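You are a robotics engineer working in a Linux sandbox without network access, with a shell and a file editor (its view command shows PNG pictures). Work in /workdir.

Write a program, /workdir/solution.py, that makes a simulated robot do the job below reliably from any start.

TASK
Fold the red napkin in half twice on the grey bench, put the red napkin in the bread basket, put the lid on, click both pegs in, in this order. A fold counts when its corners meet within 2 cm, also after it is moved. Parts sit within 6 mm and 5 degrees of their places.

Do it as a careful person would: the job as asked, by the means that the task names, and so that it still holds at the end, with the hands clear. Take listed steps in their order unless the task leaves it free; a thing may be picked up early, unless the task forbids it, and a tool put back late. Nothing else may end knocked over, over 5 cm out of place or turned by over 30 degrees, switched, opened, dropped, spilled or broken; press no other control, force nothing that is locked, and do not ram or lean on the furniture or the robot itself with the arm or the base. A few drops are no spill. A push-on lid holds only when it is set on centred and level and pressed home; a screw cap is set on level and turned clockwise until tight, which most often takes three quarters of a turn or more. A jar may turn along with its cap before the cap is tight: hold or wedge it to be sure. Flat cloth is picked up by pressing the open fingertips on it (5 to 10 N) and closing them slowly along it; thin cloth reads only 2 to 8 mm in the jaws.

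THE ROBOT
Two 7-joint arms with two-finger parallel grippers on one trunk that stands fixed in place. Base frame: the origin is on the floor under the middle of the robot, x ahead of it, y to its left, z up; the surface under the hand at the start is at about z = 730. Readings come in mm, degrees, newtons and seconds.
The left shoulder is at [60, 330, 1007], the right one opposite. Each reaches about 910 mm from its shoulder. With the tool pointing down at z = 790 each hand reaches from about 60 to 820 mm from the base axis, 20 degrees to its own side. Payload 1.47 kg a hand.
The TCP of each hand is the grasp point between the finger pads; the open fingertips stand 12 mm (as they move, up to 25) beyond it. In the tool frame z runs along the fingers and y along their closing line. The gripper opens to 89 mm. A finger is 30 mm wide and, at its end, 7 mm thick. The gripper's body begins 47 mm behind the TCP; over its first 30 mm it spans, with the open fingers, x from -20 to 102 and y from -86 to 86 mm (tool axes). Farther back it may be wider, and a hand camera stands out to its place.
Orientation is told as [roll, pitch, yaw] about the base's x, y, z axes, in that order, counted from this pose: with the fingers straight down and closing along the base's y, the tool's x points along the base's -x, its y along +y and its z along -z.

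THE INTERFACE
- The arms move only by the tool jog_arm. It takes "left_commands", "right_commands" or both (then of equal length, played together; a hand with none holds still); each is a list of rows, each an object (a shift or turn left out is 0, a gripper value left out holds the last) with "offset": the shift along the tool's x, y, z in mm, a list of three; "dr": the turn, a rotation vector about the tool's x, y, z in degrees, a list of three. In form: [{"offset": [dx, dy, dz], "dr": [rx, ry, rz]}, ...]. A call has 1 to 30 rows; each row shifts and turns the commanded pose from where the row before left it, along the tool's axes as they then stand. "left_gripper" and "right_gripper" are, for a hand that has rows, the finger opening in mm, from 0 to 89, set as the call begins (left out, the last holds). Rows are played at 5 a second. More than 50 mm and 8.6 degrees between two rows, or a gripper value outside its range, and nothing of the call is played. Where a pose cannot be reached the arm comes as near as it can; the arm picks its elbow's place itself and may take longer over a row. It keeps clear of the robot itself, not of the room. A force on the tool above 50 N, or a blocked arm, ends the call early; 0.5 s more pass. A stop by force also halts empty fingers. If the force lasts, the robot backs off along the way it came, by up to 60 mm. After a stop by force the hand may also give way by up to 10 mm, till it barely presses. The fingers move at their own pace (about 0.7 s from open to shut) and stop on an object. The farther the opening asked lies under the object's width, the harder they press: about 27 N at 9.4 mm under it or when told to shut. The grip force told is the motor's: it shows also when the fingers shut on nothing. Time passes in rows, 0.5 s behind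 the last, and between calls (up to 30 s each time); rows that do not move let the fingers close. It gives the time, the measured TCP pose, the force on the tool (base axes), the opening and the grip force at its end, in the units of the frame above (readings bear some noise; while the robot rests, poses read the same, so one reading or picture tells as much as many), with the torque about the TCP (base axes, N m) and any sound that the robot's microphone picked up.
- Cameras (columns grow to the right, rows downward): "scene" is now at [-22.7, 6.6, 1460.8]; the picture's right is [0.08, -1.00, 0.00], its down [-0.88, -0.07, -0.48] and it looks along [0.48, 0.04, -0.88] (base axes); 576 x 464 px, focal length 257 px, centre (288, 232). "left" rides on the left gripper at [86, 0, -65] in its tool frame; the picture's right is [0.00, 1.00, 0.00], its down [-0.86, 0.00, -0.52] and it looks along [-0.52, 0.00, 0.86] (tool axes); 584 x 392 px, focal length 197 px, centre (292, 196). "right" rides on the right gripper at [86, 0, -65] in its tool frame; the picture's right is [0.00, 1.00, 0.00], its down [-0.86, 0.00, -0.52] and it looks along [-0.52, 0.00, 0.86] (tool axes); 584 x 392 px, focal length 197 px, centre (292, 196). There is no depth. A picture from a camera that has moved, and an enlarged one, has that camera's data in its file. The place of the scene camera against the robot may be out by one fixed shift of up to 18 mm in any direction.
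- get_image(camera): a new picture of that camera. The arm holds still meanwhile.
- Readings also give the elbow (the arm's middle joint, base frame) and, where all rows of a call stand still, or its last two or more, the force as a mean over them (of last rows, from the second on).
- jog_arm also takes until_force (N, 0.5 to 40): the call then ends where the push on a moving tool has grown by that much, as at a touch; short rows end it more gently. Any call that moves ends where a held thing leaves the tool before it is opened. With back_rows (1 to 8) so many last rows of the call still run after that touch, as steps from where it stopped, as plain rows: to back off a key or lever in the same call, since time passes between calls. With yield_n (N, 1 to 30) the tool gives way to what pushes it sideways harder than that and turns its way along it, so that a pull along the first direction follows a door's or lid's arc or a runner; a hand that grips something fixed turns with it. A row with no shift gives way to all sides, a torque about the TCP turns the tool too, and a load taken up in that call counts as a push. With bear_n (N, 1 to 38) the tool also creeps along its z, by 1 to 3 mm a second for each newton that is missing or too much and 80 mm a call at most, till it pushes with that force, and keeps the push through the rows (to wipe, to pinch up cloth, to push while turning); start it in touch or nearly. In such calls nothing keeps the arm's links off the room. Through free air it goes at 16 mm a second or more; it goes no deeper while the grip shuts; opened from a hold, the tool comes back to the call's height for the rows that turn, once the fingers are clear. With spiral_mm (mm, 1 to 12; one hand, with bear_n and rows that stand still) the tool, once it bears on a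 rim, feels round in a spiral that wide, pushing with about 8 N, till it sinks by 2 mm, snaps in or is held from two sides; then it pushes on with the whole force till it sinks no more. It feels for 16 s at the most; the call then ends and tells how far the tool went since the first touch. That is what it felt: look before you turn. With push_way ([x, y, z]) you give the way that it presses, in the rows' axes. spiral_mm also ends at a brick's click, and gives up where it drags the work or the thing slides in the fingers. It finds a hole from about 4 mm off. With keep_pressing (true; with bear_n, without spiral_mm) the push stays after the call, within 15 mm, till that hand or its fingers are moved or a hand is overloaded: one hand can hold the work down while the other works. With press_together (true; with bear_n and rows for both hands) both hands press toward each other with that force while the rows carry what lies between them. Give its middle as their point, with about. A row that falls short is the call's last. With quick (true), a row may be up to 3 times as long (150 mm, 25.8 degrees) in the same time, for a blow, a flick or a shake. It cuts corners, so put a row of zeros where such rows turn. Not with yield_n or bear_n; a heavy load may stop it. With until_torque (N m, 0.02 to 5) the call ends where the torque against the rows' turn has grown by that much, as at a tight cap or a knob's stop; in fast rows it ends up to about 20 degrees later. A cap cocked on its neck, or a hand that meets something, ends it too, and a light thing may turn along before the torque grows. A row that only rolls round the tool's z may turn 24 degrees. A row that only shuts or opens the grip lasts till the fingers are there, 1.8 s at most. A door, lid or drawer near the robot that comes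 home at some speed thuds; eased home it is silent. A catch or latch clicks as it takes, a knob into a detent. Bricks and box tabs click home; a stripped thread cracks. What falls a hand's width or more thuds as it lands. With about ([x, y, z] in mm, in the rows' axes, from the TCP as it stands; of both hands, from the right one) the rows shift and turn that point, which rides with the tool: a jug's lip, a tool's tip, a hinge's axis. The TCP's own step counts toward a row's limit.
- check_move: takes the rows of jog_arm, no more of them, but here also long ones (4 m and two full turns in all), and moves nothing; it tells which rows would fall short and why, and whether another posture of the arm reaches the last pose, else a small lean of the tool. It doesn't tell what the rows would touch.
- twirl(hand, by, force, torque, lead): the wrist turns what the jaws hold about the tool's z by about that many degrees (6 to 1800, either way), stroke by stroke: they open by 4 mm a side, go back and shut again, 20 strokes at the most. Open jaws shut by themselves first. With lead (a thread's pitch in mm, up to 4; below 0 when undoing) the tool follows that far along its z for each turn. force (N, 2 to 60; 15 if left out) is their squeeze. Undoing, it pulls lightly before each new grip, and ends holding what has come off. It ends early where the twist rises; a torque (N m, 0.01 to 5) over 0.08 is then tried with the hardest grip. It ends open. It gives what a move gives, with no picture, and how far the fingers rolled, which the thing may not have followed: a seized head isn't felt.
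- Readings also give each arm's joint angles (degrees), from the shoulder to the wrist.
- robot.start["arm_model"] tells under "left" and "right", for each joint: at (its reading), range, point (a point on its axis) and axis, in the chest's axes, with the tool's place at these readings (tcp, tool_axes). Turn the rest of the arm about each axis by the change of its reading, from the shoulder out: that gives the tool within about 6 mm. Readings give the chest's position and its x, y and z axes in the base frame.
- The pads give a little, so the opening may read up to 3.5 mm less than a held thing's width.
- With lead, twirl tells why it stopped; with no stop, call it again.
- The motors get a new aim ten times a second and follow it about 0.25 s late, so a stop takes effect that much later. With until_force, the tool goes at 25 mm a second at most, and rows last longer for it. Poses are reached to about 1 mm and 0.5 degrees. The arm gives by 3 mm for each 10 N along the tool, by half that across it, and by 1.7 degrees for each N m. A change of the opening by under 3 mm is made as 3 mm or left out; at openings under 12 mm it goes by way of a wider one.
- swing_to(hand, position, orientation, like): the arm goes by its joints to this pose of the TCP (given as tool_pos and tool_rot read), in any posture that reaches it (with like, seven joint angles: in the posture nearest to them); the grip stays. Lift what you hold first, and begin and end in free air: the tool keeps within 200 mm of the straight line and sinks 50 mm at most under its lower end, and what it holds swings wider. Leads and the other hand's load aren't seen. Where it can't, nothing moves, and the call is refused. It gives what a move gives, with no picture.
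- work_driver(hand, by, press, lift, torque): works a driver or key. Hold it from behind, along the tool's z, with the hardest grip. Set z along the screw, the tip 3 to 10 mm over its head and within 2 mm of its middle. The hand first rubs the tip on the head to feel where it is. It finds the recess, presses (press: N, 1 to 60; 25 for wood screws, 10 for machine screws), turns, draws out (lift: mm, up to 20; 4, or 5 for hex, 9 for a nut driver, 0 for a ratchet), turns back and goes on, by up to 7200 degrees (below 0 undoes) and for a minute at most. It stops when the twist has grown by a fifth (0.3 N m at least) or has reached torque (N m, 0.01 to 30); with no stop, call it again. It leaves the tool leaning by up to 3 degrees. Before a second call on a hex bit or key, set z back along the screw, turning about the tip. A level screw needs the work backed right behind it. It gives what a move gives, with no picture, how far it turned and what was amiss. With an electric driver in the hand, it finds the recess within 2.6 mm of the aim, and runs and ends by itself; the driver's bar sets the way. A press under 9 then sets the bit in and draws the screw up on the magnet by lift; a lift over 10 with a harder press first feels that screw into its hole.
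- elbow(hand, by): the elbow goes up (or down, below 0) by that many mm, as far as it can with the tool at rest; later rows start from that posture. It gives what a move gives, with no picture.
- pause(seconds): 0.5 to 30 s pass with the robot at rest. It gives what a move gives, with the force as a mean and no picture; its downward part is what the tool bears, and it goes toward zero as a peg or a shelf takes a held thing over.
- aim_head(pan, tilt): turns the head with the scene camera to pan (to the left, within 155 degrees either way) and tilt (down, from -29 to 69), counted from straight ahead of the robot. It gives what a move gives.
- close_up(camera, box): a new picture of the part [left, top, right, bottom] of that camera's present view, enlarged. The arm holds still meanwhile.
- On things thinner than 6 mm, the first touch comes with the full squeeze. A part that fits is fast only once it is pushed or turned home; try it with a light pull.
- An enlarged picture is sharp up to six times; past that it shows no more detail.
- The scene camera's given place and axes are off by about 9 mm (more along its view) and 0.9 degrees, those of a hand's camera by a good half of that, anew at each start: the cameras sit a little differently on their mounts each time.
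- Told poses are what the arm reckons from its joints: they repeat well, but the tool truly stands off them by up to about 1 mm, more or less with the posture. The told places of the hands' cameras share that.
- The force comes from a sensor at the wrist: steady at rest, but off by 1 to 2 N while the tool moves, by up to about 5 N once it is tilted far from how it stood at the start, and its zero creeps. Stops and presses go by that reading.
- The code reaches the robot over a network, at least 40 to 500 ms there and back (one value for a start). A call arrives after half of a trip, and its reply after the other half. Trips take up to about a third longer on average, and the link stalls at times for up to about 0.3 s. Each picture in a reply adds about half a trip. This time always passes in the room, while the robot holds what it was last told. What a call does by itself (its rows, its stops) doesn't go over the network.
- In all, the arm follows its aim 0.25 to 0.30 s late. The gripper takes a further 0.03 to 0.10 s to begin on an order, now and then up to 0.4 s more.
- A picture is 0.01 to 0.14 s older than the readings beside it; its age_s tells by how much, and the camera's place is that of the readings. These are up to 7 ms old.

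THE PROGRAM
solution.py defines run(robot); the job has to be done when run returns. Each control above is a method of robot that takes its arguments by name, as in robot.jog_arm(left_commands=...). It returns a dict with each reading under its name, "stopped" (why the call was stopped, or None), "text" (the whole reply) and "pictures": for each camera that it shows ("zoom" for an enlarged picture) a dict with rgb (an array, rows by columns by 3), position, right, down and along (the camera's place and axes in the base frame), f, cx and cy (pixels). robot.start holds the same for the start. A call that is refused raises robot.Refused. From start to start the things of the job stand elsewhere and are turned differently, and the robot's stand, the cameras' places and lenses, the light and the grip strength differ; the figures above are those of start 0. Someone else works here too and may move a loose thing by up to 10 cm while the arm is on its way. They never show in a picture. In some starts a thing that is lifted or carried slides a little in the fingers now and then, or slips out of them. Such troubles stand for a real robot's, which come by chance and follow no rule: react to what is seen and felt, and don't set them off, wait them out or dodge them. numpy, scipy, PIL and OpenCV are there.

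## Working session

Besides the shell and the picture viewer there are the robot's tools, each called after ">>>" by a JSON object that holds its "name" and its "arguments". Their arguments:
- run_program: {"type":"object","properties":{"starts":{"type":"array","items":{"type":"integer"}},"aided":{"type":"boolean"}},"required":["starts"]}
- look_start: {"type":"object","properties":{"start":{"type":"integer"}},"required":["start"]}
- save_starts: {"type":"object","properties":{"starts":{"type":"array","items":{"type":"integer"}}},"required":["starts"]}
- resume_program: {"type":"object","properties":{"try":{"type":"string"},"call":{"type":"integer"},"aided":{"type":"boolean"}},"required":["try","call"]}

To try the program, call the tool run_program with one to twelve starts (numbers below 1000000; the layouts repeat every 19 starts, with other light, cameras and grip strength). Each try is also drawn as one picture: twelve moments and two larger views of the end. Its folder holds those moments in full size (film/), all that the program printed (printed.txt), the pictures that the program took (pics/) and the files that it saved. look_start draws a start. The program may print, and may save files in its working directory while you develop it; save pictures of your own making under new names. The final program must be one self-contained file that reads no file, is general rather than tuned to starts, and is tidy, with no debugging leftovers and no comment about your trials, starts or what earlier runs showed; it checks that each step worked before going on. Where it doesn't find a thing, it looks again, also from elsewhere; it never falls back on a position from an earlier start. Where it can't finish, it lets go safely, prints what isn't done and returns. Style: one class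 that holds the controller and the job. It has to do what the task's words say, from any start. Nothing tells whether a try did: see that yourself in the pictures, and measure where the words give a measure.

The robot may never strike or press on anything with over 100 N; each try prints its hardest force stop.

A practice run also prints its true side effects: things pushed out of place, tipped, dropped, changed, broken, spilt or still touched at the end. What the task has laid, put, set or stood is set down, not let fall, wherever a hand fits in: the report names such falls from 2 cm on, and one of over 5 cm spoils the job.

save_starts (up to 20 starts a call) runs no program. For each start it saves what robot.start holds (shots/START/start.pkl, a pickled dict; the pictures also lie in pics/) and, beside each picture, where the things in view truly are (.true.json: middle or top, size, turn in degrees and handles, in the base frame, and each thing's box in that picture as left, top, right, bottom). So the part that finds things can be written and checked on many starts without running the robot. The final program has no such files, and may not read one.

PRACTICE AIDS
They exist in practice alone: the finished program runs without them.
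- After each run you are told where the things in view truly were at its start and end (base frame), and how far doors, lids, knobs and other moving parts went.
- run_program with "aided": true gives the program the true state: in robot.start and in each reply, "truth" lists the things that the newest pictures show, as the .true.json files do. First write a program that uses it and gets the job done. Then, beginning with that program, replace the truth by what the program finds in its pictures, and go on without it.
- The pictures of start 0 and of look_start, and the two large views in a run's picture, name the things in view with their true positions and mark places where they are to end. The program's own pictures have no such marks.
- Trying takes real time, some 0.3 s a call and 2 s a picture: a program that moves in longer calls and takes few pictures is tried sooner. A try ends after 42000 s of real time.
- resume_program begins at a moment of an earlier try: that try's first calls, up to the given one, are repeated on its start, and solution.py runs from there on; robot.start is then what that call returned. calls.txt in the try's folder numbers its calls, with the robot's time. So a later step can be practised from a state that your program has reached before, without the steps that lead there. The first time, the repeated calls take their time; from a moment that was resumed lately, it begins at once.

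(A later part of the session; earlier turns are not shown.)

```bash
cd /workdir; cat src/d_control.py; cat dev/debug.py dev/m2.py
```

```text
class Job:
    """The controller and the job. A step that goes wrong raises RuntimeError and is tried again."""

    def __init__(self, robot):
        self.robot = robot
        self.state = dict(robot.start)
        self.mount = {}
        self.wall = None
        self.lid = self.basket = self.rack = None
        self.pegs = []
        self.heap = self.lane = np.zeros((0, 2))
        self.zone = self.entry = self.way = None
        self.seats = []
        self.folds = self.passes = self.area = self.redone = self.flips = self.snaps = self.mishaps = 0
        self.fresh = self.stowed = self.peg_ready = False
        self.lost = True
        self.taken = {}
        self.chance = np.random.default_rng(0)

    # ------------------------------------------------------------ moving

    def pose(self, hand):
        axes = Rotation.from_euler('xyz', self.state[hand + '_tool_rot'], degrees=True).as_matrix() @ TOOL_DOWN
        tip = vec(*self.state[hand + '_tool_pos']) + TIP * axes[:, 2]
        yaw, lean = yaw_and_lean(axes)
        rolled = bearing(outward(hand, tip)) + 180 + SIDE[hand] * self.state[hand + '_joint angles'][6]
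        return make_pose(tip, rolled + wrap(yaw - rolled), lean)

    def opening(self, hand):
        return self.state[hand + '_opening']

    def holding(self, hand):
        return self.opening(hand) > 1 and self.state[hand + '_finger_force'] > 10

    def force(self, hand):
        return vec(*self.state[hand + '_ft_force'])

    def wall_overlap(self, pose, opening):
        """How far a hand would stand in the safety margin of the wall and its sill (below 0: clear)."""
        if self.wall is None:
            return 0.
        points = hull(pose, opening)
        limit = np.clip(.35 * (SILL_LOW - points[:, 2]) - SILL_OUT - 10, -SILL_OUT - 10, -5)
        return float(np.max(points[:, 0] - self.wall - limit))

    def aim(self, hand, tip, yaw, opening=0, uneven=40.):
        """A pose at tip that leans as little as reach and wall allow, and at most by uneven toward one finger."""
        pose, closing = make_pose(tip, wrist_yaw(hand, tip, yaw)[0]), heading(yaw + 90)
        for _ in range(60):
            if overreach(hand, pose) > 0:
                lean = pose.lean + outward(hand, tip)
            elif self.wall_overlap(pose, opening) > 0:
                lean = pose.lean + vec(1, 0, 0)
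            elif cramp(hand, pose) > 0 and norm(pose.lean) < 20:
                lean = pose.lean - outward(hand, tip)
            else:
                break
            lean -= closing * (lean @ closing - np.clip(lean @ closing, -uneven, uneven))
            pose = make_pose(tip, pose.yaw, lean * min(1, 40 / max(norm(lean), 1)))
        return pose

    def strain(self, hand, pose, opening, but=()):
        """What speaks against a pose: 0 if it is upright, in easy reach and clear of everything."""
        points = hull(pose, opening)
        low = points[points[:, 2] < BENCH_Z + 62]
        room = self.clearance(low, but).min() if len(low) else 99
        roll = wrist_yaw(hand, pose.tip, pose.yaw)[1]
        beyond = max(overreach(hand, pose), self.wall_overlap(pose, opening), BENCH_Z + 6 - points[8:, 2].min())
        return (.5 * norm(pose.lean) + 6 * max(0, 6 - room) + max(0, roll - 150) + .5 * max(0, cramp(hand, pose) - 20)
                + 100 * (roll > 170) + 100 * (beyond > 3))

    def hover(self, hand, pose, height, opening):
        """A pose over the given one, drawn toward the robot as far as reach and wall ask."""
        pose = shifted(pose, UP * height)
        while overreach(hand, pose) > 0:
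            pose = shifted(pose, -3 * outward(hand, pose.tip))
        return shifted(pose, vec(-max(0, self.wall_overlap(pose, opening)), 0, 0))

    def jog(self, rows, grip=None, limit=False, **options):
        """Play rows for one or both hands. Gives the reason of a stop; one by overload counts as a fault, unless limit."""
        arguments = {hand + '_commands': hand_rows for hand, hand_rows in rows.items()}
        for hand in rows if grip is not None else ():
            arguments[hand + '_gripper'] = float(grip[hand] if isinstance(grip, dict) else grip)
            if arguments[hand + '_gripper'] > self.opening(hand):
                self.taken.pop(hand, None)
        self.state.update(self.robot.jog_arm(**arguments, **options))
        stopped = self.state['stopped'] or ''
        self.snaps += any(line.startswith('heard') and 'snap' in line for line in self.state['text'].splitlines())
        if not limit and ('blocked' in stopped or 'passed its limit' in stopped):
            raise RuntimeError(stopped)
        return stopped

    def hold(self, hands, rows=1, grip=None, **options):
        """Stand still, while the fingers move or the hands bear down."""
        return self.jog({hand: [{'offset': [0, 0, 0]}] * rows for hand in hands}, grip, **options)

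    def track(self, start, end, count, opening):
        """So many steps from pose to pose, which give way to the wall."""
        poses = [between(start, end, k / count) for k in range(count + 1)]
        overlaps = [self.wall_overlap(pose, opening) for pose in poses]
        return [shifted(pose, vec(min(0, max(0, overlaps[0], overlaps[-1]) - overlap), 0, 0)) for pose, overlap in zip(poses, overlaps)]

    def move(self, ways, step=45., grip=None, settle=0, **options):
        """Take one or both hands through their poses together. Gives the reason of a stop, if any."""
        ways = {hand: [self.pose(hand)] + (way if isinstance(way, list) else [way]) for hand, way in ways.items()}
        rows = {hand: [] for hand in ways}
        for leg in range(len(next(iter(ways.values()))) - 1):
            ends = {hand: way[leg:leg + 2] for hand, way in ways.items()}
            count = 1 + int(max(max(norm(b.tip - a.tip) / step, np.hypot(b.yaw - a.yaw, norm(b.lean - a.lean)) / 8)
                                for a, b in ends.values()))
            while True:
                tracks = {hand: self.track(a, b, count, self.opening(hand)) for hand, (a, b) in ends.items()}
                if all(norm(q.tip - p.tip) < 45.5 for poses in tracks.values() for p, q in zip(poses, poses[1:])):
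                    break
                count += 1
            for hand, poses in tracks.items():
                for p, q in zip(poses, poses[1:]):
                    shift = q.tip - p.tip - TIP * (q.axes[:, 2] - p.axes[:, 2])
                    turn = Rotation.from_matrix(p.axes.T @ q.axes).as_rotvec()
                    rows[hand].append({'offset': (p.axes.T @ shift).tolist(), 'dr': np.degrees(turn).tolist()})
        rows = {hand: hand_rows + [{'offset': [0, 0, 0]}] * settle for hand, hand_rows in rows.items()}
        for first in range(0, len(next(iter(rows.values()))), 30):
            stopped = self.jog({hand: hand_rows[first:first + 30] for hand, hand_rows in rows.items()}, grip, **options)
            if stopped:
                return stopped
        return ''

    def go(self, ways, step=45., grip=None, settle=0, within=8.):
        """Move, and make sure that the hands arrive."""
        goals = {hand: way[-1] if isinstance(way, list) else way for hand, way in ways.items()}
        for _ in range(3):
            stopped = self.move(ways, step, grip, settle)
            if not stopped and all(norm(self.pose(hand).tip - goal.tip) < within for hand, goal in goals.items()):
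                return
            if any(hand in self.taken and self.opening(hand) < .6 for hand in goals):
                raise RuntimeError('something slipped out of a hand')
            ways = self.remaining(ways) if stopped else goals
        raise RuntimeError('a hand does not get to its place')

    def remaining(self, ways):
        """What is left of the ways after a stop."""
        hand, way = next(iter(ways.items()))
        if not isinstance(way, list):
            return ways
        tip = self.pose(hand).tip
        detours = [norm(tip - a.tip) + norm(b.tip - tip) - norm(b.tip - a.tip) for a, b in zip(way, way[1:])]
        passed = next((k + 1 for k, detour in enumerate(detours) if detour < 2), 0)
        return {hand: way[passed:] for hand, way in ways.items()}

    def route(self, hand, goal, opening, height=110.):
        """The way up from the bench, across, and down to a pose."""
        start = self.pose(hand)
        return [self.hover(hand, pose, max(0, BENCH_Z + height - pose.tip[2]), opening) for pose in (start, goal)] + [goal]

    def travel(self, goals, grip=None, height=110., settle=0):
        """Bring hands to their poses over the things on the bench."""
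        widest = {hand: max(self.opening(hand), (grip[hand] if isinstance(grip, dict) else grip) or 0) for hand in goals}
        self.go({hand: self.route(hand, goal, widest[hand], height) for hand, goal in goals.items()}, grip=grip, settle=settle)

    def rest_pose(self, hand):
        return make_pose((400, SIDE[hand] * 440, 1010), 180 + SIDE[hand] * 90)

    def rest(self, *hands):
        """Bring hands out of the way, each to its own side."""
        goals = {hand: self.rest_pose(hand) for hand in hands}
        goals = {hand: goal for hand, goal in goals.items() if norm(self.pose(hand).tip - goal.tip) > 20}
        if goals:
            self.travel(goals)

    def make_room(self, hand, point):
        """Send the other hand away if it stands near where this one is to work."""
        other = HANDS[hand == 'left']
        if SIDE[hand] * (min(point[1], self.pose(hand).tip[1], key=lambda y: SIDE[hand] * y) - self.pose(other).tip[1]) < 330:
            self.rest(other)

    def straighten(self, hand):
        """Give an arm its plain elbow-up posture, high over the bench."""
        now = self.pose(hand)
        place = vec(380, SIDE[hand] * 330, 1080)
        self.go({hand: [make_pose((min(now.tip[0], 450), now.tip[1], max(now.tip[2], 1000)), now.yaw, now.lean),
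                        make_pose(place, now.yaw)]}, within=40.)
        self.state.update(self.robot.swing_to(hand=hand, position=(place + UP * TIP).tolist(),
                                              orientation=[0, 0, 180 + SIDE[hand] * 20], like=[5, -10, 0, 120, 0, 70, 0]))

    def ease_arms(self):
        """Straighten an arm whose joints have wandered far from the plain posture."""
        for hand in HANDS:
            joints = self.state[hand + '_joint angles']
            if max(abs(joints[k]) for k in (0, 2, 4)) > 70 or joints[5] < 0:
                self.make_room(hand, vec(380, SIDE[hand] * 330, 0))
                self.straighten(hand)

    # ------------------------------------------------------------ looking

    def picture(self, hand, centre=None, half=None):
        """A picture by a hand's camera; with centre and half, enlarged to that part of the bench."""
        if centre is None:
            return make_view(self.robot.get_image(camera=hand)['pictures'][hand], self.mount[hand])
        pose, lens = self.pose(hand), self.lens[hand]
        camera = SimpleNamespace(place=pose.tip + pose.axes @ CAMERA_PLACE, axes=pose.axes @ CAMERA_AXES, f=lens.f, centre=lens.centre)
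        uv = project(camera, [centre + half * heading(a) for a in range(0, 360, 30)])
        size = vec(*lens.rgb.shape[1::-1])
        low, high = np.clip(uv.min(0), 0, size), np.clip(uv.max(0), 0, size)
        span = size * np.clip(((high - low) / size).max(), 1 / 6, 1)
        low = np.clip((low + high - span) / 2, 0, size - span)
        reply = self.robot.close_up(camera=hand, box=[int(round(v)) for v in (*low, *(low + span))])
        return make_view(reply['pictures']['zoom'], self.mount[hand])

    def viewpoint(self, hand, centre, distance, yaw=None, pitch=13.):
        """A pose that has the camera so far over centre, or as near to that as is safe."""
        yaw = 180 + SIDE[hand] * 90 if yaw is None else yaw
        for back in range(0, 200, 8):
            lean = vec(.15 * min(back, 110), 0, 0) - heading(yaw) * pitch
            tip = centre + vec(-back, 0, distance) - tool_axes(yaw, lean) @ CAMERA_PLACE
            pose = make_pose(tip, wrist_yaw(hand, tip, yaw)[0], lean)
            if max(overreach(hand, pose), self.wall_overlap(pose, 89)) <= 0:
                break
        return self.hover(hand, pose, 0, 89)

    def look(self, hand, centre, half, distance, yaw=None, pitch=13., grip=None):
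        goal = self.viewpoint(hand, centre, distance, yaw, pitch)
        self.make_room(hand, goal.tip)
        self.travel({hand: goal}, grip, settle=2)
        return self.picture(hand, centre, half)

    def calibrate(self):
        """Find how each hand camera truly sits, from the open fingers in its picture."""
        self.lens = {hand: make_view(self.robot.get_image(camera=hand)['pictures'][hand]) for hand in HANDS}
        if min(self.opening(hand) for hand in HANDS) < 88:
            self.hold(HANDS, 4, grip=89)
        for hand in HANDS:
            (u, v), f, fits = self.lens[hand].centre, self.lens[hand].f, []
            for _ in range(5):
                box = [int(u - .68 * f), int(v - .08 * f), int(u + .68 * f), int(v + .83 * f)]
                fits.append(fit_mount(make_view(self.robot.close_up(camera=hand, box=box)['pictures']['zoom']), self.opening(hand)))
                if fits[-1][1] < .3:
                    break
                self.go({hand: shifted(self.pose(hand), vec(-25, SIDE[hand] * 40, 10))}, settle=2)
            mount, miss = min(fits, key=lambda fit: fit[1])
            self.mount[hand] = mount if miss < .5 else np.zeros(6)

    def bench_grid(self, step=2.):
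        return make_grid((self.wall - BENCH_DEPTH / 2, 0), (BENCH_DEPTH / 2 - 4, BENCH_HALF + 120), step)

    def survey(self, shift):
        """Map the bench from high above: wall, lid, basket, rack, pegs and napkin."""
        high = lambda hand, y: make_pose((440 + shift, y + shift, 1130), 180 + SIDE[hand] * 90)
        self.travel({'left': high('left', 540), 'right': high('right', -480)}, settle=2)
        views = [self.picture(hand) for hand in HANDS]
        self.travel({'left': high('left', 130)}, settle=2)
        views.append(self.picture('left'))
        self.wall = self.wall or find_wall(views)
        if self.wall is None:
            raise RuntimeError('the far edge of the bench is not seen')
        grid = self.bench_grid()
        self.note_weaves(views, grid)
        racks = [(view, rack) for view in views for rack in find_racks(view, grid, (self.lid, self.basket))]
        if racks and not self.rack:
            self.rack = min(racks, key=lambda pair: norm(at(pair[0].place) - pair[1].centre))[1]
        self.pegs = []
        for view in views:
            self.note_pegs(view, grid, forget=False)
        self.heap = max((find_napkin(view, grid) for view in views), key=len)

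    def note_weaves(self, views, grid):
        """Enter the lid and the basket in the map."""
        sightings = [(view, weave) for view in views for weave in find_weave(view, grid)]
        sightings.sort(key=lambda pair: (not pair[1].whole, norm(at(pair[0].place) - pair[1].centre)))
        found = {}
        for view, weave in sightings:
            if all(norm(weave.centre - other.centre) > 150 for other in found.values()):
                weave.knob = find_knob(view, weave.centre, 150)
                found.setdefault('basket' if weave.knob is None else 'lid', weave)
        if 'lid' not in found or not ('basket' in found or self.basket):
            raise RuntimeError('the lid or the basket is not seen')
        if 'basket' in found:
            self.basket = SimpleNamespace(**vars(found['basket']), half=123., level=BLOCK_TOP, hole=BASKET_HOLE, holes=[])
        covered = norm(found['lid'].centre - self.basket.centre) < 150
        self.lid = SimpleNamespace(**vars(found['lid']), half=129., level=TAB_TOP + BLOCK_TOP * covered, hole=LID_HOLE, holes=[])
        if not covered:
            self.locate('right', self.basket)
            self.locate(hand_for(self.lid.centre), self.lid)

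    def note_pegs(self, view, grid, forget=True):
        """Enter the pegs that a picture shows in the map, and strike out those that it shows to be gone."""
        found = [peg for peg in find_pegs(view, grid) if self.wall - BENCH_DEPTH < peg.centre[0] < self.wall
                 and all(norm(lift_to(view, peg.centre, PEG_TOP - 6) - at(hole, PEG_TOP - 6)) > 20 for hole in self.seats)]
        if forget:
            shown = ndimage.binary_erosion(top_view(view, grid)[1], iterations=int(12 / grid.step)).astype(float)
            self.pegs = [peg for peg in self.pegs if not sample(grid, shown, [peg.centre], 0)[0]]
        for peg in found:
            twins = [other for other in self.pegs if norm(other.centre - peg.centre) < 18]
            if peg.whole or not twins:
                self.pegs = [other for other in self.pegs if all(other is not twin for twin in twins)] + [peg]
        return found

    def locate(self, hand, thing):
        """Measure the lid or the basket by its two holes. Gives whether they are seen."""
        for shift in ((0, 0, 0), (30, 0, 0), (-30, 30, 0)):
            view = self.look(hand, at(thing.centre + shift, thing.level), 195, 390)
            pair = find_hole_pair(view, thing.centre, thing.level, thing.hole)
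            if pair:
                vars(thing).update(vars(pair))
                return True
            weaves = find_weave(self.picture(hand), make_grid(thing.centre, 300, 2.))
            if weaves:
                thing.centre = min((weave.centre for weave in weaves), key=lambda centre: norm(centre - thing.centre))
        return False

    def clearance(self, points, but=()):
        """The distance of points from the things on the bench."""
        distances = [weave_distance(points, thing) for thing in (self.lid, self.basket) if all(thing is not b for b in but)]
        distances += [box_distance(points, peg.centre, bearing(peg.way), (PEG_LENGTH / 2, PEG_RADIUS), 5)
                      for peg in self.pegs if all(peg is not b for b in but)]
        if self.rack:
            distances.append(box_distance(points, self.rack.centre, self.rack.yaw, (46, 17)))
        return np.min(distances, 0)

    def free_spot(self, hands, room, cost, but=(), edge=None, back=110.):
        """The cheapest place within easy reach that has so much room around it, or None."""
        xy = self.bench_grid(5.).xy.reshape(-1, 2)
        fits = (self.clearance(xy, but) > room) & (xy[:, 0] > self.wall - BENCH_DEPTH + (edge or room))
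        fits &= (xy[:, 0] < self.wall - back) & (abs(xy[:, 1]) < BENCH_HALF - (edge or room) * .6)
        for hand in hands:
            fits &= abs(np.linalg.norm(xy - SHOULDER[hand][:2], axis=1) - 450) < 225
        for taken in (self.heap, self.lane):
            if len(taken):
                fits[fits] = spatial.cKDTree(taken).query(xy[fits])[0] > room
        return at(xy[fits][np.argmin(cost(xy[fits]))]) if fits.any() else None


import os, builtins, time, pickle, traceback, glob
_log = open('log.txt', 'a', buffering=1)
np.set_printoptions(suppress=True, linewidth=200, precision=1)
def log(*a): builtins.print(*a, file=_log)
class Proxy:
    def __init__(s, robot): s.r = robot; s.start = robot.start; s.Refused = robot.Refused; s.n = 0; s.t = 0; s.truth = robot.start.get('truth'); s.job = None
    def __getattr__(s, name):
        f = getattr(s.r, name)
        def call(**kw):
            import sys
            fr = sys._getframe(1); names = []
            while fr and len(names) < 7:
                if fr.f_code.co_name not in ('_sm', '_cu', '_sp', 'jog', 'move', 'go', 'run', 'attempt', '_pic', '_ch', '_pi', '_vn', '_hg', '_wk', 'work', 'both', 'main', '<module>', '<dictcomp>', '<listcomp>', '<lambda>') and fr.f_code.co_filename.endswith('solution.py'): names.append(fr.f_code.co_name)
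                fr = fr.f_back
            t = time.time(); o = f(**kw); s.n += 1; s.t = o.get('time_s', s.t)
            if o.get('truth'): s.truth = o['truth']
            txt = f"#{s.n} {s.t:.1f} r{time.time()-t:.1f} {'/'.join(names[::-1][-4:])} {name[:4]} " + ' '.join(f'{k}={v if not isinstance(v, list) or "commands" not in k else len(v)}'.replace('_commands', '').replace('_gripper', 'G') for k, v in kw.items())
            for h in HANDS:
                if h + '_commands' in kw or kw.get('hand') == h:
                    R = Rotation.from_euler('xyz', o[h + '_tool_rot'], degrees=True).as_matrix() @ TOOL_DOWN; y, l = yaw_and_lean(R)
                    txt += f"\n      {h[0]} {np.array(o[h+'_tool_pos'])+TIP*R[:,2]} y{y:.0f} l{l[:2].round()} F{o[h+'_ft_force']}{o[h+'_torque'] if 'bear_n' in kw else ''} o{o[h+'_opening']}/{o[h+'_finger_force']:.0f} J{np.round(o[h+'_joint angles']).astype(int).tolist()}"
            if name not in ('close_up', 'get_image'):
                for l in o['text'].split('\n'):
                    if l and not l.startswith(('time_s', 'left_', 'right_', 'chest', 'head', 'left joints allow', 'right joints allow')): txt += '\n      > ' + l[:260]
            else:
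                s.last = o
            log(txt)
            return o
        return call
def mark(job, tag):
    d = {k: v for k, v in vars(job).items() if k not in ('robot', 'state', '_view')}
    pickle.dump(d, open(f'state_{tag}.pkl', 'wb')); log('MARK', tag, 'call', job.robot.n, 't', job.robot.t)
def restore(job, path):
    vars(job).update(pickle.load(open(path, 'rb')))
    if 'left_tool_pos' not in job.state: job.state.update(job.robot.pause(seconds=.5))
def start_no(): return int(os.getcwd().split('start')[-1].split('_')[0])
def truth(job, name):
    return [t for t in job.robot.truth or [] if t['name'] == name and 'centre' in t]
def run(robot):
    job = Job(Proxy(robot))
    try: main(job)
    except Exception as e:
        log(traceback.format_exc()); builtins.print('ERR', str(e)[:80])

_looks = []
def keep(job, tag, view=None, **more):
    """save the newest picture with truth"""
    view = view or job._view; t = [t for t in job.robot.truth or [] if t['name'] == 'red napkin']; t = t[0] if t else None
    v = SimpleNamespace(**vars(view)); v.rgb = cv2.imencode('.png', view.rgb[:, :, ::-1])[1]
    _looks.append(dict(tag=tag, view=v, truth=t, call=job.robot.n, t=job.robot.t, zone=job.zone, **more)); pickle.dump(_looks, open('looks.pkl', 'wb'))
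    if t:
        Q = np.array(t['own_corners']); d = lambda a, b: int(norm(Q[a] - Q[b]))
        log('RES', tag, 'call', job.robot.n, 't', round(job.robot.t), 'sides', d(0, 1), d(1, 2), d(2, 3), d(3, 0), 'diag', d(0, 2), d(1, 3), 'open', t['lies_open'], 'top', t['top_z'] - 730)
    else: log('RES', tag, 'call', job.robot.n, 't', round(job.robot.t))
_picture = Job.picture
def _pic(job, *a, **k):
    job._view = _picture(job, *a, **k); return job._view
Job.picture = _pic
_choose = Job.choose_holds
def _ch(job, *a):
    g, way = _choose(job, *a)
    if g is None: log('RES NO HOLDS'); return g, way
    poses = g.poses; log('RES holds', g.askew, way, [(p.tip[:2].round(), round(p.yaw), p.lean[:2].round()) for p in poses.values()])
    if _looks: _looks[-1]['spots'] = list(poses.values()); pickle.dump(_looks, open('looks.pkl', 'wb'))
    return g, way
Job.choose_holds = _ch

def own(job):
    job.robot.get_image(camera='scene'); t = truth(job, 'red napkin')
    return np.array(t[0]['own_corners']) if t else None
def where(job, tag):
    Q = own(job)
    if Q is not None:
        t = truth(job, 'red napkin')[0]
        log('RES', tag, (Q - [0, 0, 730]).astype(int).tolist(), 'max', int(spatial.distance.pdist(Q).max()), 'open', t['lies_open'], 'top', t['top_z'] - 730, 'op', job.opening('left'), job.opening('right'))
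    return Q

_pinch = Job.pinch
def _pi(job, poses, *a):
    try: _pinch(job, poses, *a)
    finally:
        log('RES op', [job.opening(h) for h in poses])
        if getattr(job, 'verbose', 0): where(job, 'pinched'); tips(job, 'pinched', list(poses))
Job.pinch = _pi

_tips = []
def tips(job, tag, hands=('right',)):
    for h in hands:
        L = job.lens[h]; (u, v), f = L.centre, L.f
        rgb = job.robot.close_up(camera=h, box=[int(u - .5 * f), int(v - .1 * f), int(u + .5 * f), int(v + .57 * f)])['pictures']['zoom']['rgb']
        im = np.ascontiguousarray(np.asarray(rgb)[:, :, ::-1]); cv2.putText(im, f'{tag} {h[0]} {job.opening(h)}', (4, 22), 0, .8, (0, 255, 255), 2)
        _tips.append(im); cv2.imwrite('tip_%02d.png' % len(_tips), im)
T0 = time.time()
def print(*a): log('RES PRINT', *a); builtins.print(*a)
class Enough(Exception): pass
JOB = None
def true_err(folds):
    t = truth(JOB, 'red napkin')
    if not t: return -1
    D = spatial.distance.squareform(spatial.distance.pdist(np.array(t[0]['own_corners'])))
    return np.sort(D, 1)[:, 1].max() if folds == 1 else D.max()
_fold_miss = fold_miss
def fold_miss(napkin, way, folds):
    m = _fold_miss(napkin, way, folds); kind = 'stowed' if getattr(JOB, '_in', 0) else ('half', 'quarter')[folds - 1]
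    keep(JOB, kind, basket=JOB.basket, way=way); JOB.folds = folds; mark(JOB, kind + str(JOB.robot.n)); JOB.folds = 0
    log('RES ===', kind, 'true', int(true_err(folds)), 'seen', round(min(m, 99))); return m
_stowed = Job.stowed_miss
def _sm(job):
    job._in = 1
    try: return _stowed(job)
    finally: job._in = 0
Job.stowed_miss = _sm
_curl = Job.curl
def _cu(job, nap, out):
    t = truth(job, 'red napkin'); mark(job, 'flat%d' % job.robot.n); h = _curl(job, nap, out); keep(job, 'curl', out=out)
    if t:
        Q = np.array(t[0]['own_corners']); k = int(np.argmax(Q @ out)); log('RES === curl', 'c%d' % k, 'true', Q[k, 2] - 730, 'seen', round(h), 'dir', round(bearing(out)))
    return h
Job.curl = _cu
_view_napkin = Job.view_napkin
def _vn(job):
    if time.time() - T0 > LIMIT * 60 and job.folds == 0: raise Enough()
    nap = _view_napkin(job); keep(job, 'p%d' % job.passes + 's' * (not job.fresh) if not job.folds else 'f%d' % job.folds); return nap
Job.view_napkin = _vn
_spread = Job.spread
def _sp(job, nap, *a, **k):
    if k.get('top_only') or k.get('flip'): log('RES', 'TOP' if k.get('top_only') else 'FLIP')
    return _spread(job, nap, *a, **k)
Job.spread = _sp
_hanging = Job.hanging
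def _hg(job):
    import sys
    if sys._getframe(1).f_code.co_name == 'fold_again': tips(job, 'ridge', ['left'])
    else: where(job, 'hanging')
    _hanging(job)
Job.hanging = _hg
_work = Job.work
def _wk(job, *a):
    ok = _work(job, *a); mark(job, 'part%d' % job.robot.n); log('RES part', ok, 'min', round((time.time() - T0) / 60)); return ok
Job.work = _wk
LIMIT = 50
def main(job):
    global JOB
    JOB = job; job.run()
```

```bash
cd /workdir; cp -r src src_v4; ls -lt dev | head -70; ls runs | awk -F_ '{print $1}' | uniq -c | tr '\n' ' '; cat dev/x1.py; cat dev/f2.py; cat res.sh lg.sh
```

```text
total 340
-rw-r--r-- 1 agent agent  737 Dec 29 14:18 f2.py
-rw-r--r-- 1 agent agent 5437 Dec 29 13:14 debug.py
-rw-r--r-- 1 agent agent 2161 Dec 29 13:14 m2.py
-rw-r--r-- 1 agent agent 1507 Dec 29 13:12 t14.py
-rw-r--r-- 1 agent agent  721 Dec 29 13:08 t23.py
-rw-r--r-- 1 agent agent  823 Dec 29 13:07 t22.py
-rw-r--r-- 1 agent agent  838 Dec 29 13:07 t21.py
-rw-r--r-- 1 agent agent 1412 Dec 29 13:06 t20.py
-rw-r--r-- 1 agent agent  747 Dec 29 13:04 curls.py
-rw-r--r-- 1 agent agent 2984 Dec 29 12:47 x2.py
-rw-r--r-- 1 agent agent   10 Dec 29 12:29 v.py
-rw-r--r-- 1 agent agent  879 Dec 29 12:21 film.py
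-rw-r--r-- 1 agent agent 6029 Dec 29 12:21 x1.py
-rw-r--r-- 1 agent agent  466 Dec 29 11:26 zoomc.py
-rw-r--r-- 1 agent agent 1223 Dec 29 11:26 layers.py
-rw-r--r-- 1 agent agent  594 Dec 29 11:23 seq.py
-rw-r--r-- 1 agent agent  820 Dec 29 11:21 corn.py
-rw-r--r-- 1 agent agent  561 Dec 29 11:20 pre.py
-rw-r--r-- 1 agent agent 2402 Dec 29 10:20 mock.py
-rw-r--r-- 1 agent agent 1473 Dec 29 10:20 m1.py
-rw-r--r-- 1 agent agent  458 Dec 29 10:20 ed.py
-rw-r--r-- 1 agent agent 2021 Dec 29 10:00 k5.py
-rw-r--r-- 1 agent agent  281 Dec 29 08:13 k4.py
-rw-r--r-- 1 agent agent  485 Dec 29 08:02 tipsheet.py
-rw-r--r-- 1 agent agent  689 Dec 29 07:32 k3.py
-rw-r--r-- 1 agent agent  463 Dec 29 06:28 tags.py
-rw-r--r-- 1 agent agent 1099 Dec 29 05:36 t13.py
-rw-r--r-- 1 agent agent 1671 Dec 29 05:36 k2.py
-rw-r--r-- 1 agent agent 3714 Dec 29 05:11 kb.py
-rw-r--r-- 1 agent agent  587 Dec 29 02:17 t12.py
-rw-r--r-- 1 agent agent  525 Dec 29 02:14 t11.py
-rw-r--r-- 1 agent agent  395 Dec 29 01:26 sheet.py
-rw-r--r-- 1 agent agent    2 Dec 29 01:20 variant
-rw-r--r-- 1 agent agent 1380 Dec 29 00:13 t10.py
-rw-r--r-- 1 agent agent  792 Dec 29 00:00 t9.py
-rw-r--r-- 1 agent agent  379 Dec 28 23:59 joints.py
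-rw-r--r-- 1 agent agent  858 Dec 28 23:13 looks.py
-rw-r--r-- 1 agent agent 1282 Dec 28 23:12 cv.py
-rw-r--r-- 1 agent agent  949 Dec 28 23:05 k1.py
-rw-r--r-- 1 agent agent  485 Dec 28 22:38 r4.py
-rw-r--r-- 1 agent agent  489 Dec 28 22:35 r5.py
-rw-r--r-- 1 agent agent 1455 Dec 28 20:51 r3.py
-rw-r--r-- 1 agent agent  782 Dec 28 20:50 t8.py
-rw-r--r-- 1 agent agent 2162 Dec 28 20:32 r2.py
-rw-r--r-- 1 agent agent  414 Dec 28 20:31 t7.py
-rw-r--r-- 1 agent agent 1090 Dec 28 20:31 t6.py
-rw-r--r-- 1 agent agent  232 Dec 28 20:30 off.py
-rw-r--r-- 1 agent agent 3006 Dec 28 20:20 r1.py
-rw-r--r-- 1 agent agent  646 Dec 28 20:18 t5.py
-rw-r--r-- 1 agent agent 1706 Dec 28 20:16 t4.py
-rw-r--r-- 1 agent agent  296 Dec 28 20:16 lib.py
-rw-r--r-- 1 agent agent 1168 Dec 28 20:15 t3.py
-rw-r--r-- 1 agent agent 2197 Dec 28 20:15 t2.py
-rw-r--r-- 1 agent agent 2149 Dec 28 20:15 mounts.pkl
-rw-r--r-- 1 agent agent  555 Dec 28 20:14 t1.py
-rw-r--r-- 1 agent agent  401 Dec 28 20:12 cal2.py
-rw-r--r-- 1 agent agent 3065 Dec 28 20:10 cal.py
-rw-r--r-- 1 agent agent  909 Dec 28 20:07 sill.py
-rw-r--r-- 1 agent agent  762 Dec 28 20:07 dat.py
-rw-r--r-- 1 agent agent 2147 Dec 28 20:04 s1.py
-rw-r--r-- 1 agent agent 1062 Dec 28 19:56 e20.py
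-rw-r--r-- 1 agent agent 8163 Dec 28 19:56 base.py
-rw-r--r-- 1 agent agent 1307 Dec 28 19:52 e19.py
-rw-r--r-- 1 agent agent  995 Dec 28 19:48 e18.py
-rw-r--r-- 1 agent agent  861 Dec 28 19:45 e17.py
-rw-r--r-- 1 agent agent 1203 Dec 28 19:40 e16.py
-rw-r--r-- 1 agent agent  962 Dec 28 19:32 e15.py
-rw-r--r-- 1 agent agent  727 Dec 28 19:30 e14.py
-rw-r--r-- 1 agent agent  513 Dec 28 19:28 e13.py
      1 002       1 003       4 004      12 005       1 006       1 007       1 008       1 009       1 010       1 011      12 012       1 013       1 014       1 015       1 016       1 017       1 018       1 019       1 020       1 021       1 022       1 023       1 024       1 025      12 026       3 027       2 028       1 029       1 030       1 031       1 032       1 033       1 034       1 035       1 036       1 037       1 038       1 039      12 040      12 041       1 042       8 043       1 044       1 045       1 046       1 047       4 048       8 049       1 050       1 051       1 052       1 053       1 054       1 055       1 056       1 057      12 058       1 059       1 060       1 061       1 062       1 063       1 064       1 065       1 066       1 067       1 068       1 069       1 070       1 071       1 072       1 073       1 074       1 075       1 076       1 077       1 078       1 079       1 080       1 081       1 082       1 083       1 084       1 085       1 086       1 087       1 088      12 089       1 090       1 091       1 092       1 093       1 094       1 095       1 096       1 097       1 098      12 099 def run_no(): return int(os.path.basename(os.getcwd()).split('_')[0])
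def stack(job, tag, out):
    Q = own(job)
    if Q is None: log('RES', tag, 'no truth'); return
    Q = Q[job.order]; m = Q.mean(0); d = Q - m
    log('RES', tag.ljust(7), int(spatial.distance.pdist(Q).max()), 'mean', int((m - job.basket.centre) @ out), int(m[2] - 730), ' '.join('(%d,%d,%d)' % (q @ out, q @ across(out), q[2]) for q in d), 'op', job.opening('right'))
def put(job, napkin, path, depth=27, op=89, force=8, pitch=0):
    self = job
    centre, way, sizes = bounding_box(napkin, 0)
    out = -unit(way + across(way))
    place = centre - (sizes[0] / 2 - 4) * way - (sizes[1] / 2 - 4) * across(way) - depth * out
    basket, options = self.basket.centre, []
    for entry in (heading(self.basket.yaw + turn) for turn in (45, 135, 225, 315)):
        toward = bearing(basket - 215 * entry - place)
        bends = wrap(toward - bearing(out)), wrap(bearing(entry) - toward)
        for flip in (0, 180):
            pick = self.cloth_pose('right', place, bearing(out) + flip)
            aim = lambda along, height, entry=entry, yaw=pick.yaw + sum(bends): self.aim('right', at(basket + along * entry, height), yaw, 89)
            cost = abs(bends[0]) + abs(bends[1]) + 400 * (abs(aim(0, 0).yaw - pick.yaw - sum(bends)) > 1)
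            cost += self.strain('right', shifted(pick, UP * 3), 89) + sum(self.strain('right', aim(*step), 30, [self.basket]) for step in ((-215, 105), (105, 25)))
            options.append((cost, pick, aim, entry, bends))
    _, pick, aim, entry, bends = min(options, key=lambda option: option[0])
    log('RES bends', bends); stack(job, 'before', out)
    self.make_room('right', place)
    self.pinch({'right': pick}, op, force); stack(job, 'pinched', out)
    for leg in path:
        self.go({'right': [shifted(pick, UP * s[1] + s[2] * out) if s[0] == 'p' else aim(*s) for s in leg]}, step=22.); stack(job, str(leg[-1]), entry)
    self.let_go('right', 50, 90.); stack(job, 'left', entry)
    job._view = job.look('right', at(job.basket.centre, 8), 170, 400); keep(job, 'stowed', basket=job.basket); mark(job, 'stowed')
STATES = {24: ('quarter82', [0, 3, 2, 1]), 20: ('quarter124', [0, 3, 2, 1]), 23: ('quarter161', [1, 0, 3, 2])}
def main(job):
    name, job.order = STATES[start_no()]; restore(job, '../089_start%d/state_%s.pkl' % (start_no(), name))
    nap = job.view_napkin(); job.locate('right', job.basket)
    put(job, nap, *VARIANT)

def nudge(job, inside, force, gain=1., layer=3):
    Q = own(job)[job.order]; out = -unit(at(Q.mean(0)) - job.basket.centre)
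    want = at(Q[:3].mean(0)) - at(Q[layer]); place = at(Q[layer] + inside * out, 8)
    pose = min((job.cloth_pose('right', place, bearing(out) + t) for t in (90, 270)), key=lambda p: wrist_yaw('right', place, p.yaw)[1])
    job.press({'right': pose}, 0, force); log('RES pressed', job.pose('right').tip[2] - 730, job.force('right'), 'want', want @ out, want @ across(out)); stack(job, 'pressed', out)
    job.move({'right': shifted(job.pose('right'), gain * want)}, step=4., bear_n=force); stack(job, 'slid', out)
    job.go({'right': shifted(job.pose('right'), UP * 40)}); stack(job, 'off', out)
def nudges(job):
    nudge(job, 30, 3); job._view = job.look('right', at(job.basket.centre, 8), 170, 400); keep(job, 'stowed', basket=job.basket)
    nudge(job, 30, 2, 2); job._view = job.look('right', at(job.basket.centre, 8), 170, 400); keep(job, 'stowed', basket=job.basket)
def scoop(self, hand, pose, inward, op, force, gain):
    self.press({hand: pose}, op, force); log('RES press', self.pose(hand).tip[2] - 730, self.force(hand))
    for width in list(np.arange(op - 12, 13, -12)) + [0]:
        self.move({hand: shifted(self.pose(hand), inward * gain * (self.opening(hand) - max(width, 4)) / 2)}, grip=width, bear_n=force, settle=1)
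    self.hold([hand], 1, grip=0, bear_n=force); log('RES moved', (self.pose(hand).tip - pose.tip) @ inward, self.pose(hand).tip[2] - 730)
    self.taken[hand] = pose
    self.move({hand: shifted(self.pose(hand), UP * 12)}); tips(self, 'scoop')
def put2(job, napkin, path, op=50, outside=8, force=8, lat=0, gain=1., edge=0):
    self = job
    centre, way, sizes = bounding_box(napkin, 0); out = -across(way) if edge else -way; r = sizes[edge] / 2 + outside - op / 2
    place = centre + r * out - lat * across(out); basket = self.basket.centre
    entry = min((heading(self.basket.yaw + t) for t in (0, 90, 180, 270)), key=lambda e: norm(basket - 280 * e - self.zone))
    turn = wrap(bearing(entry) - bearing(out), 360)
    yaw = min((bearing(out) + 90, bearing(out) - 90), key=lambda y: max(wrist_yaw('right', place, y)[1], wrist_yaw('right', basket, y + turn)[1]) + 400 * (abs(wrist_yaw('right', basket, y + turn)[0] - wrist_yaw('right', place, y)[0] - turn) > 1))
    pick = self.cloth_pose('right', place, yaw)
    aim = lambda along, height, lean=0: make_pose(at(basket + along * entry - lat * across(entry), height), pick.yaw + turn, lean * entry)
    log('RES turn', turn, pick.yaw); stack(job, 'before', out)
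    self.make_room('right', place)
    (scoop(self, 'right', pick, -out, op, force, gain) if gain else (self.pinch({'right': pick}, op, force), tips(self, 'scoop'))); stack(job, 'pinched', out); r -= gain * op / 2
    goal = basket - 200 * entry - r * entry
    self.go({'right': [make_pose(at(centre + s * (goal - centre) + r * heading(bearing(out) + s * turn), 20), pick.yaw + s * turn) for s in np.linspace(0, 1, 7)]}, step=22.); stack(job, 'turned', entry)
    for leg in path:
        self.go({'right': [aim(*s) for s in leg]}, step=22.); stack(job, str(leg[-1]), entry)
    self.let_go('right', 40, 90.); stack(job, 'left', entry)
    job._view = job.look('right', at(job.basket.centre, 8), 170, 400); keep(job, 'stowed', basket=job.basket); mark(job, 'stowed')
def main(job):
    name, job.order = STATES[start_no()]; restore(job, '../089_start%d/state_%s.pkl' % (start_no(), name))
    nap = job.view_napkin(); job.locate('right', job.basket)
    VARIANT[0](job, nap, *VARIANT[1:])
import sys,re,glob
for run in sys.argv[1:]:
  for d in sorted(glob.glob(f'/workdir/runs/{run}_*')):
    L=open(d+'/log.txt').read().split('\n'); on=False
    for k,l in enumerate(L):
        if 'RES === half' in l: txt=d.split('/')[-1]+' '+l[8:]; on=True
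        if on and l.startswith('#') and 'fold_again' in l and ('rightG=0' in l or 'leftG=0' in l or 'pinch jog' in l or 'press/hold' in l):
            m=re.match(r'\s+(.) \[(.*?)\] y.*?l\[(.*?)\] F\[(.*?)\].*o(\S+)',L[k+1]); txt+='\n      '+l.split()[0]+' '+l.split()[1]+' '+m[1]+' '+m[2]+' lean '+m[3]+' F '+m[4]+' '+m[5]
        if on and 'RES hanging' in l: txt+='\n      '+l[4:]
        if on and ('RES === quarter' in l or 'PRINT' in l): print(txt,'\n      ',l[4:]); on=False
#!/bin/bash
# res.sh RUN : one line a start
for d in runs/$1*; do echo -n "${d##*start}: "; grep "RES\|Error" $d/log.txt | grep -v "holds\|RES op\|cleared\|zone\|log(\|hanging\|RES half\|RES quarter\|RES stowed\|RES f[123]\|RES curl" | sed 's/RES //; s/call [0-9]* t [0-9]* sides.*open//; s/ top \([0-9]*\).0//; s/stopped in //; s/PRINT Trying again: /!/; s/=== //; s/call [0-9]* t [0-9]*//' | cut -c1-50 | tr -s ' ' | uniq | tr '\n' '|'; echo; done
#!/bin/bash
# compact log: lg.sh DIR [from-pattern]
grep -v "^#[0-9]* [0-9.]* r[0-9.]* [a-z_/]* \(clos\|get_\)" $1/log.txt | sed 's/ J\[.*//; s/; the commanded pose.*//; s/stopped in row/row/; s/the force on the tool changed by as much as was asked/touch/; s/ r[0-9]*\.[0-9] / /; s/main\///; s/jog_ //; s/l\[ *-\?0\. *-\?0\.\] //' | tr -s ' ' | awk '/^ /{printf "%s", $0; next}{printf "\n%s", $0}' | cut -c1-${2:-230}
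```

```bash
cd /workdir; python3 dev/f2.py 099 | cut -c1-170; cat dev/tipsheet.py; python3 dev/tipsheet.py 5 0.5 099
```

```text
099_start19 half true 2 seen 7
      #138 368.5 r 398.3 -20.8 734.2 lean  8. 13. F -1.1, -2.8, 9.8 48.0/2
      #139 374.4 r 401.2 -20.2 736.4 lean  8. 14. F 0.7, -1.0, 12.0 3.6/8
      #140 375.7 r 397.2 -21.5 740.1 lean  8. 13. F -0.3, -0.7, -0.1 2.0/2
      #143 383.2 l 438.5  51.9 748.2 lean  -8. -14. F 0.1, 0.0, 0.6 2.8/28
      hanging [[689, 72, 3], [688, 97, 33], [685, 90, 35], [707, 75, 36]] max 39 open 0.08 top 199.0 op 2.8 2.0 
       === quarter true 50 seen 37
099_start21 half true 9 seen 11
      #154 308.0 r 488.8 -47.9 732.3 lean  8. 14. F -2.5, -2.5, 14.2 47.9/3
      #155 313.6 r 490.3 -47.1 734.4 lean  8. 14. F -0.4, -0.2, 12.4 3.1/9
      #156 315.3 r 485.9 -49.1 738.2 lean  8. 14. F 0.0, 0.7, -0.1 2.4/7
      #159 322.0 l 527.9  22.5 749.1 lean  -8. -13. F -0.7, 0.4, 2.2 2.7/28
      hanging [[718, 94, 38], [747, 79, 31], [739, 64, 6], [719, 90, 38]] max 48 open 0.06 top 202.0 op 2.7 2.4 
       === quarter true 49 seen 47
099_start22 half true 9 seen 12
      #231 519.9 r 397.6 -76.7 732.5 lean  8. 13. F -3.1, -1.6, 14.5 47.5/3
      #232 525.6 r 397.8 -76.1 734.3 lean  8. 13. F -3.0, 0.3, 13.1 2.4/6
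      #233 526.5 r 396.6 -77.5 740.7 lean  8. 13. F 0.0, 0.0, 0.0 2.4/6
      #236 533.5 l 439.9  -5.8 747.9 lean  -8. -13. F -0.5, -0.3, 0.7 2.0/28
      hanging [[679, 39, 10], [686, 32, 21], [659, 30, 17], [669, 31, 11]] max 27 open 0.06 top 199.0 op 2.0 2.0 
       === quarter true 41 seen 7
099_start25 half true 7 seen 8
      #84 212.9 r 406.6   8.8 732.6 lean  8. 14. F -1.2, -2.9, 12.1 48.1/1
      #85 218.7 r 408.1  10.3 734.3 lean  8. 14. F 0.8, -0.3, 12.2 5.1/5
      #86 219.7 r 405.5   8.6 738.7 lean  8. 14. F 0.7, -0.1, 0.4 3.5/2
      #89 229.1 l 442.9  77.  747.3 lean  -8. -14. F -0.1, 0.2, 1.3 3.2/22
      hanging [[671, 167, 30], [699, 163, 33], [698, 156, 15], [669, 154, 15]] max 36 open 0.06 top 198.0 op 2.7 3.5 
       === quarter true 23 seen 25
099_start25 half true 12 seen 12
      #216 557.7 r 401.7  10.5 732.5 lean  8. 13. F -1.5, -3.2, 13.4 48.3/2
      #217 563.5 r 402.7  11.9 734.8 lean  8. 14. F -0.6, 0.8, 12.8 5.9/6
      #218 565.0 r 400.7   9.2 740.1 lean  8. 13. F 0.5, -0.4, 1.0 1.9/22
      #221 572.0 l 442.9  82.2 748.  lean  -8. -13. F 0.0, -0.1, 0.5 0.0/18 
       PRINT Trying again: the napkin slipped out
099_start31 half true 8 seen 10
      #157 372.7 r 487.   23.7 733.2 lean  8. 14. F -2.4, -2.0, 11.7 47.9/3
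      #158 375.2 r 489.   25.  734.7 lean  8. 14. F -0.4, -0.8, 12.8 1.9/28
      #159 376.1 r 486.2  22.7 738.4 lean  8. 14. F 0.3, 0.2, 0.7 1.9/28
      #162 382.8 l 527.   95.4 747.8 lean  -8. -14. F 0.0, 0.5, -0.1 2.3/28
      hanging [[694, 114, 9], [710, 122, 8], [710, 122, 19], [693, 114, 22]] max 23 open 0.08 top 194.0 op 2.3 1.9 
       === quarter true 16 seen 29
099_start32 half true 56 seen 22 
       PRINT Trying again: the napkin was not caught
099_start33 half true 2 seen 13
      #107 260.1 r  400.6 -113.8  733.  lean  7. 13. F -3.2, -2.9, 16.5 48.0/3
      #108 263.1 r  401.2 -112.3  734.7 lean  8. 14. F -1.2, 0.2, 13.5 3.1/28
      #109 264.2 r  399.  -113.8  740.7 lean  7. 13. F -0.3, 0.2, 0.0 2.9/28
      #112 271.9 l 442.6 -39.9 748.4 lean  -7. -13. F -0.3, 0.1, 0.3 3.6/28
      hanging [[685, 24, 25], [682, 21, 26], [683, 26, 34], [693, 26, 31]] max 13 open 0.05 top 201.0 op 3.6 2.9 
       === quarter true 13 seen 7
099_start34 half true 14 seen 14
      #104 235.7 r 493.1 -71.3 733.5 lean  8. 14. F -2.6, -2.3, 13.3 47.7/3
      #105 241.4 r 492.8 -69.7 735.1 lean  8. 14. F -2.1, 0.3, 11.8 4.0/9
      #106 242.4 r 491.7 -71.7 739.7 lean  8. 14. F 0.4, -0.7, 0.1 3.6/8
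      #109 249.6 l 531.1  -1.  747.4 lean  -8. -14. F 0.5, -0.7, -0.5 11.1/28
      hanging [[726, 57, 34], [754, 27, 13], [692, -50, 2], [668, -31, 1]] max 116 open 0.1 top 197.0 op 11.5 3.6 
       === quarter true 150 seen 99
099_start34 half true 13 seen 13
      #222 527.8 r 488.8 -75.  733.1 lean  8. 14. F -2.4, -2.2, 11.3 47.2/2
      #223 533.6 r 490.  -74.6 734.8 lean  8. 14. F -1.9, -1.2, 14.1 3.6/9
      #224 534.6 r 487.7 -74.1 740.6 lean  8. 14. F 0.4, -0.5, 0.7 3.6/8
      #227 542.0 l 528.   -3.2 748.3 lean  -8. -14. F 0.6, -0.9, -0.6 3.6/28
      hanging [[713, 66, 32], [763, 58, 45], [742, 65, 25], [715, 56, 30]] max 52 open 0.06 top 199.0 op 3.1 3.6 
       === quarter true 23 seen 19
099_start35 half true 5 seen 9
      #148 378.6 r 490.4 -48.6 733.3 lean  8. 13. F -3.2, -2.4, 12.6 48.1/3
      #149 384.5 r 490.7 -46.5 734.6 lean  8. 13. F -2.2, 0.9, 11.1 3.7/12
      #150 385.6 r 489.4 -50.  739.3 lean  8. 13. F -0.4, -0.2, -0.2 3.7/12
      #153 395.0 l 531.3  22.8 748.3 lean  -7. -13. F 0.3, -0.6, -0.1 3.7/28
      hanging [[726, 95, 28], [745, 94, 36], [743, 95, 28], [725, 93, 25]] max 22 open 0.06 top 200.0 op 3.7 3.7 
       === quarter true 8 seen 11
099_start36 half true 12 seen 15
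      #100 225.1 r 404.6 -50.3 733.4 lean  8. 13. F -3.0, -2.5, 12.8 47.2/2
      #101 227.7 r 405.6 -47.9 735.1 lean  8. 13. F -2.5, 1.2, 11.6 2.7/28
      #102 228.6 r 404.1 -51.6 740.9 lean  8. 13. F -0.4, 0.2, -0.4 2.7/28
      #105 235.7 l 446.7  22.5 749.6 lean  -8. -13. F -1.4, 0.6, 2.6 3.2/28
      hanging [[668, 89, 28], [701, 91, 36], [685, 85, 16], [672, 83, 20]] max 34 open 0.06 top 197.0 op 2.7 2.7 
       === quarter true 18 seen 25
099_start37 half true 5 seen 9
      #146 310.5 r 474.4 -87.6 732.7 lean  7. 13. F -2.3, -2.4, 12.9 48.0/2
      #147 312.5 r 476.8 -86.7 734.8 lean  8. 13. F 1.6, -1.1, 12.9 7.2/14
      #148 313.3 r 472.  -87.4 738.5 lean  7. 13. F 0.4, 0.0, -0.5 4.0/7
      #151 321.6 l 512.5 -13.7 747.6 lean  -7. -13. F 0.0, -0.6, 0.0 3.6/25
      hanging [[721, 75, 27], [733, 74, 32], [722, 69, 26], [720, 69, 25]] max 15 open 0.05 top 198.0 op 3.6 4.0 
       === quarter true 9 seen 12
import sys,glob,cv2,numpy as np
cols=int(sys.argv[1]); s=float(sys.argv[2]); ims=[]
for r in sys.argv[3:]:
    for d in sorted(glob.glob('/workdir/runs/'+r+'*')):
        row=[cv2.resize(cv2.imread(f),(int(584*s),int(392*s)),interpolation=cv2.INTER_AREA) for f in sorted(glob.glob(d+'/tip_*.png'))]
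        ims+=row+[np.zeros((int(392*s),int(584*s),3),np.uint8)]*(-len(row)%cols)
cv2.imwrite('/workdir/view/m.png',np.vstack([np.hstack(ims[k:k+cols]) for k in range(0,len(ims),cols)]))
```

```bash
cd /workdir; python3 - <<'E'
import glob,cv2,numpy as np
ims=[]
for d in sorted(glob.glob('/workdir/runs/099*')):
    for f in sorted(glob.glob(d+'/tip_*.png')):
        im=cv2.resize(cv2.imread(f),(438,294),interpolation=cv2.INTER_AREA); cv2.putText(im,d[-7:],(4,285),0,.7,(0,255,0),2); ims.append(im)
ims+=[np.zeros_like(ims[0])]*(-len(ims)%4)
cv2.imwrite('view/m.png',np.vstack([np.hstack(ims[k:k+4]) for k in range(0,len(ims),4)]))
E
```

```text
(no output)
```

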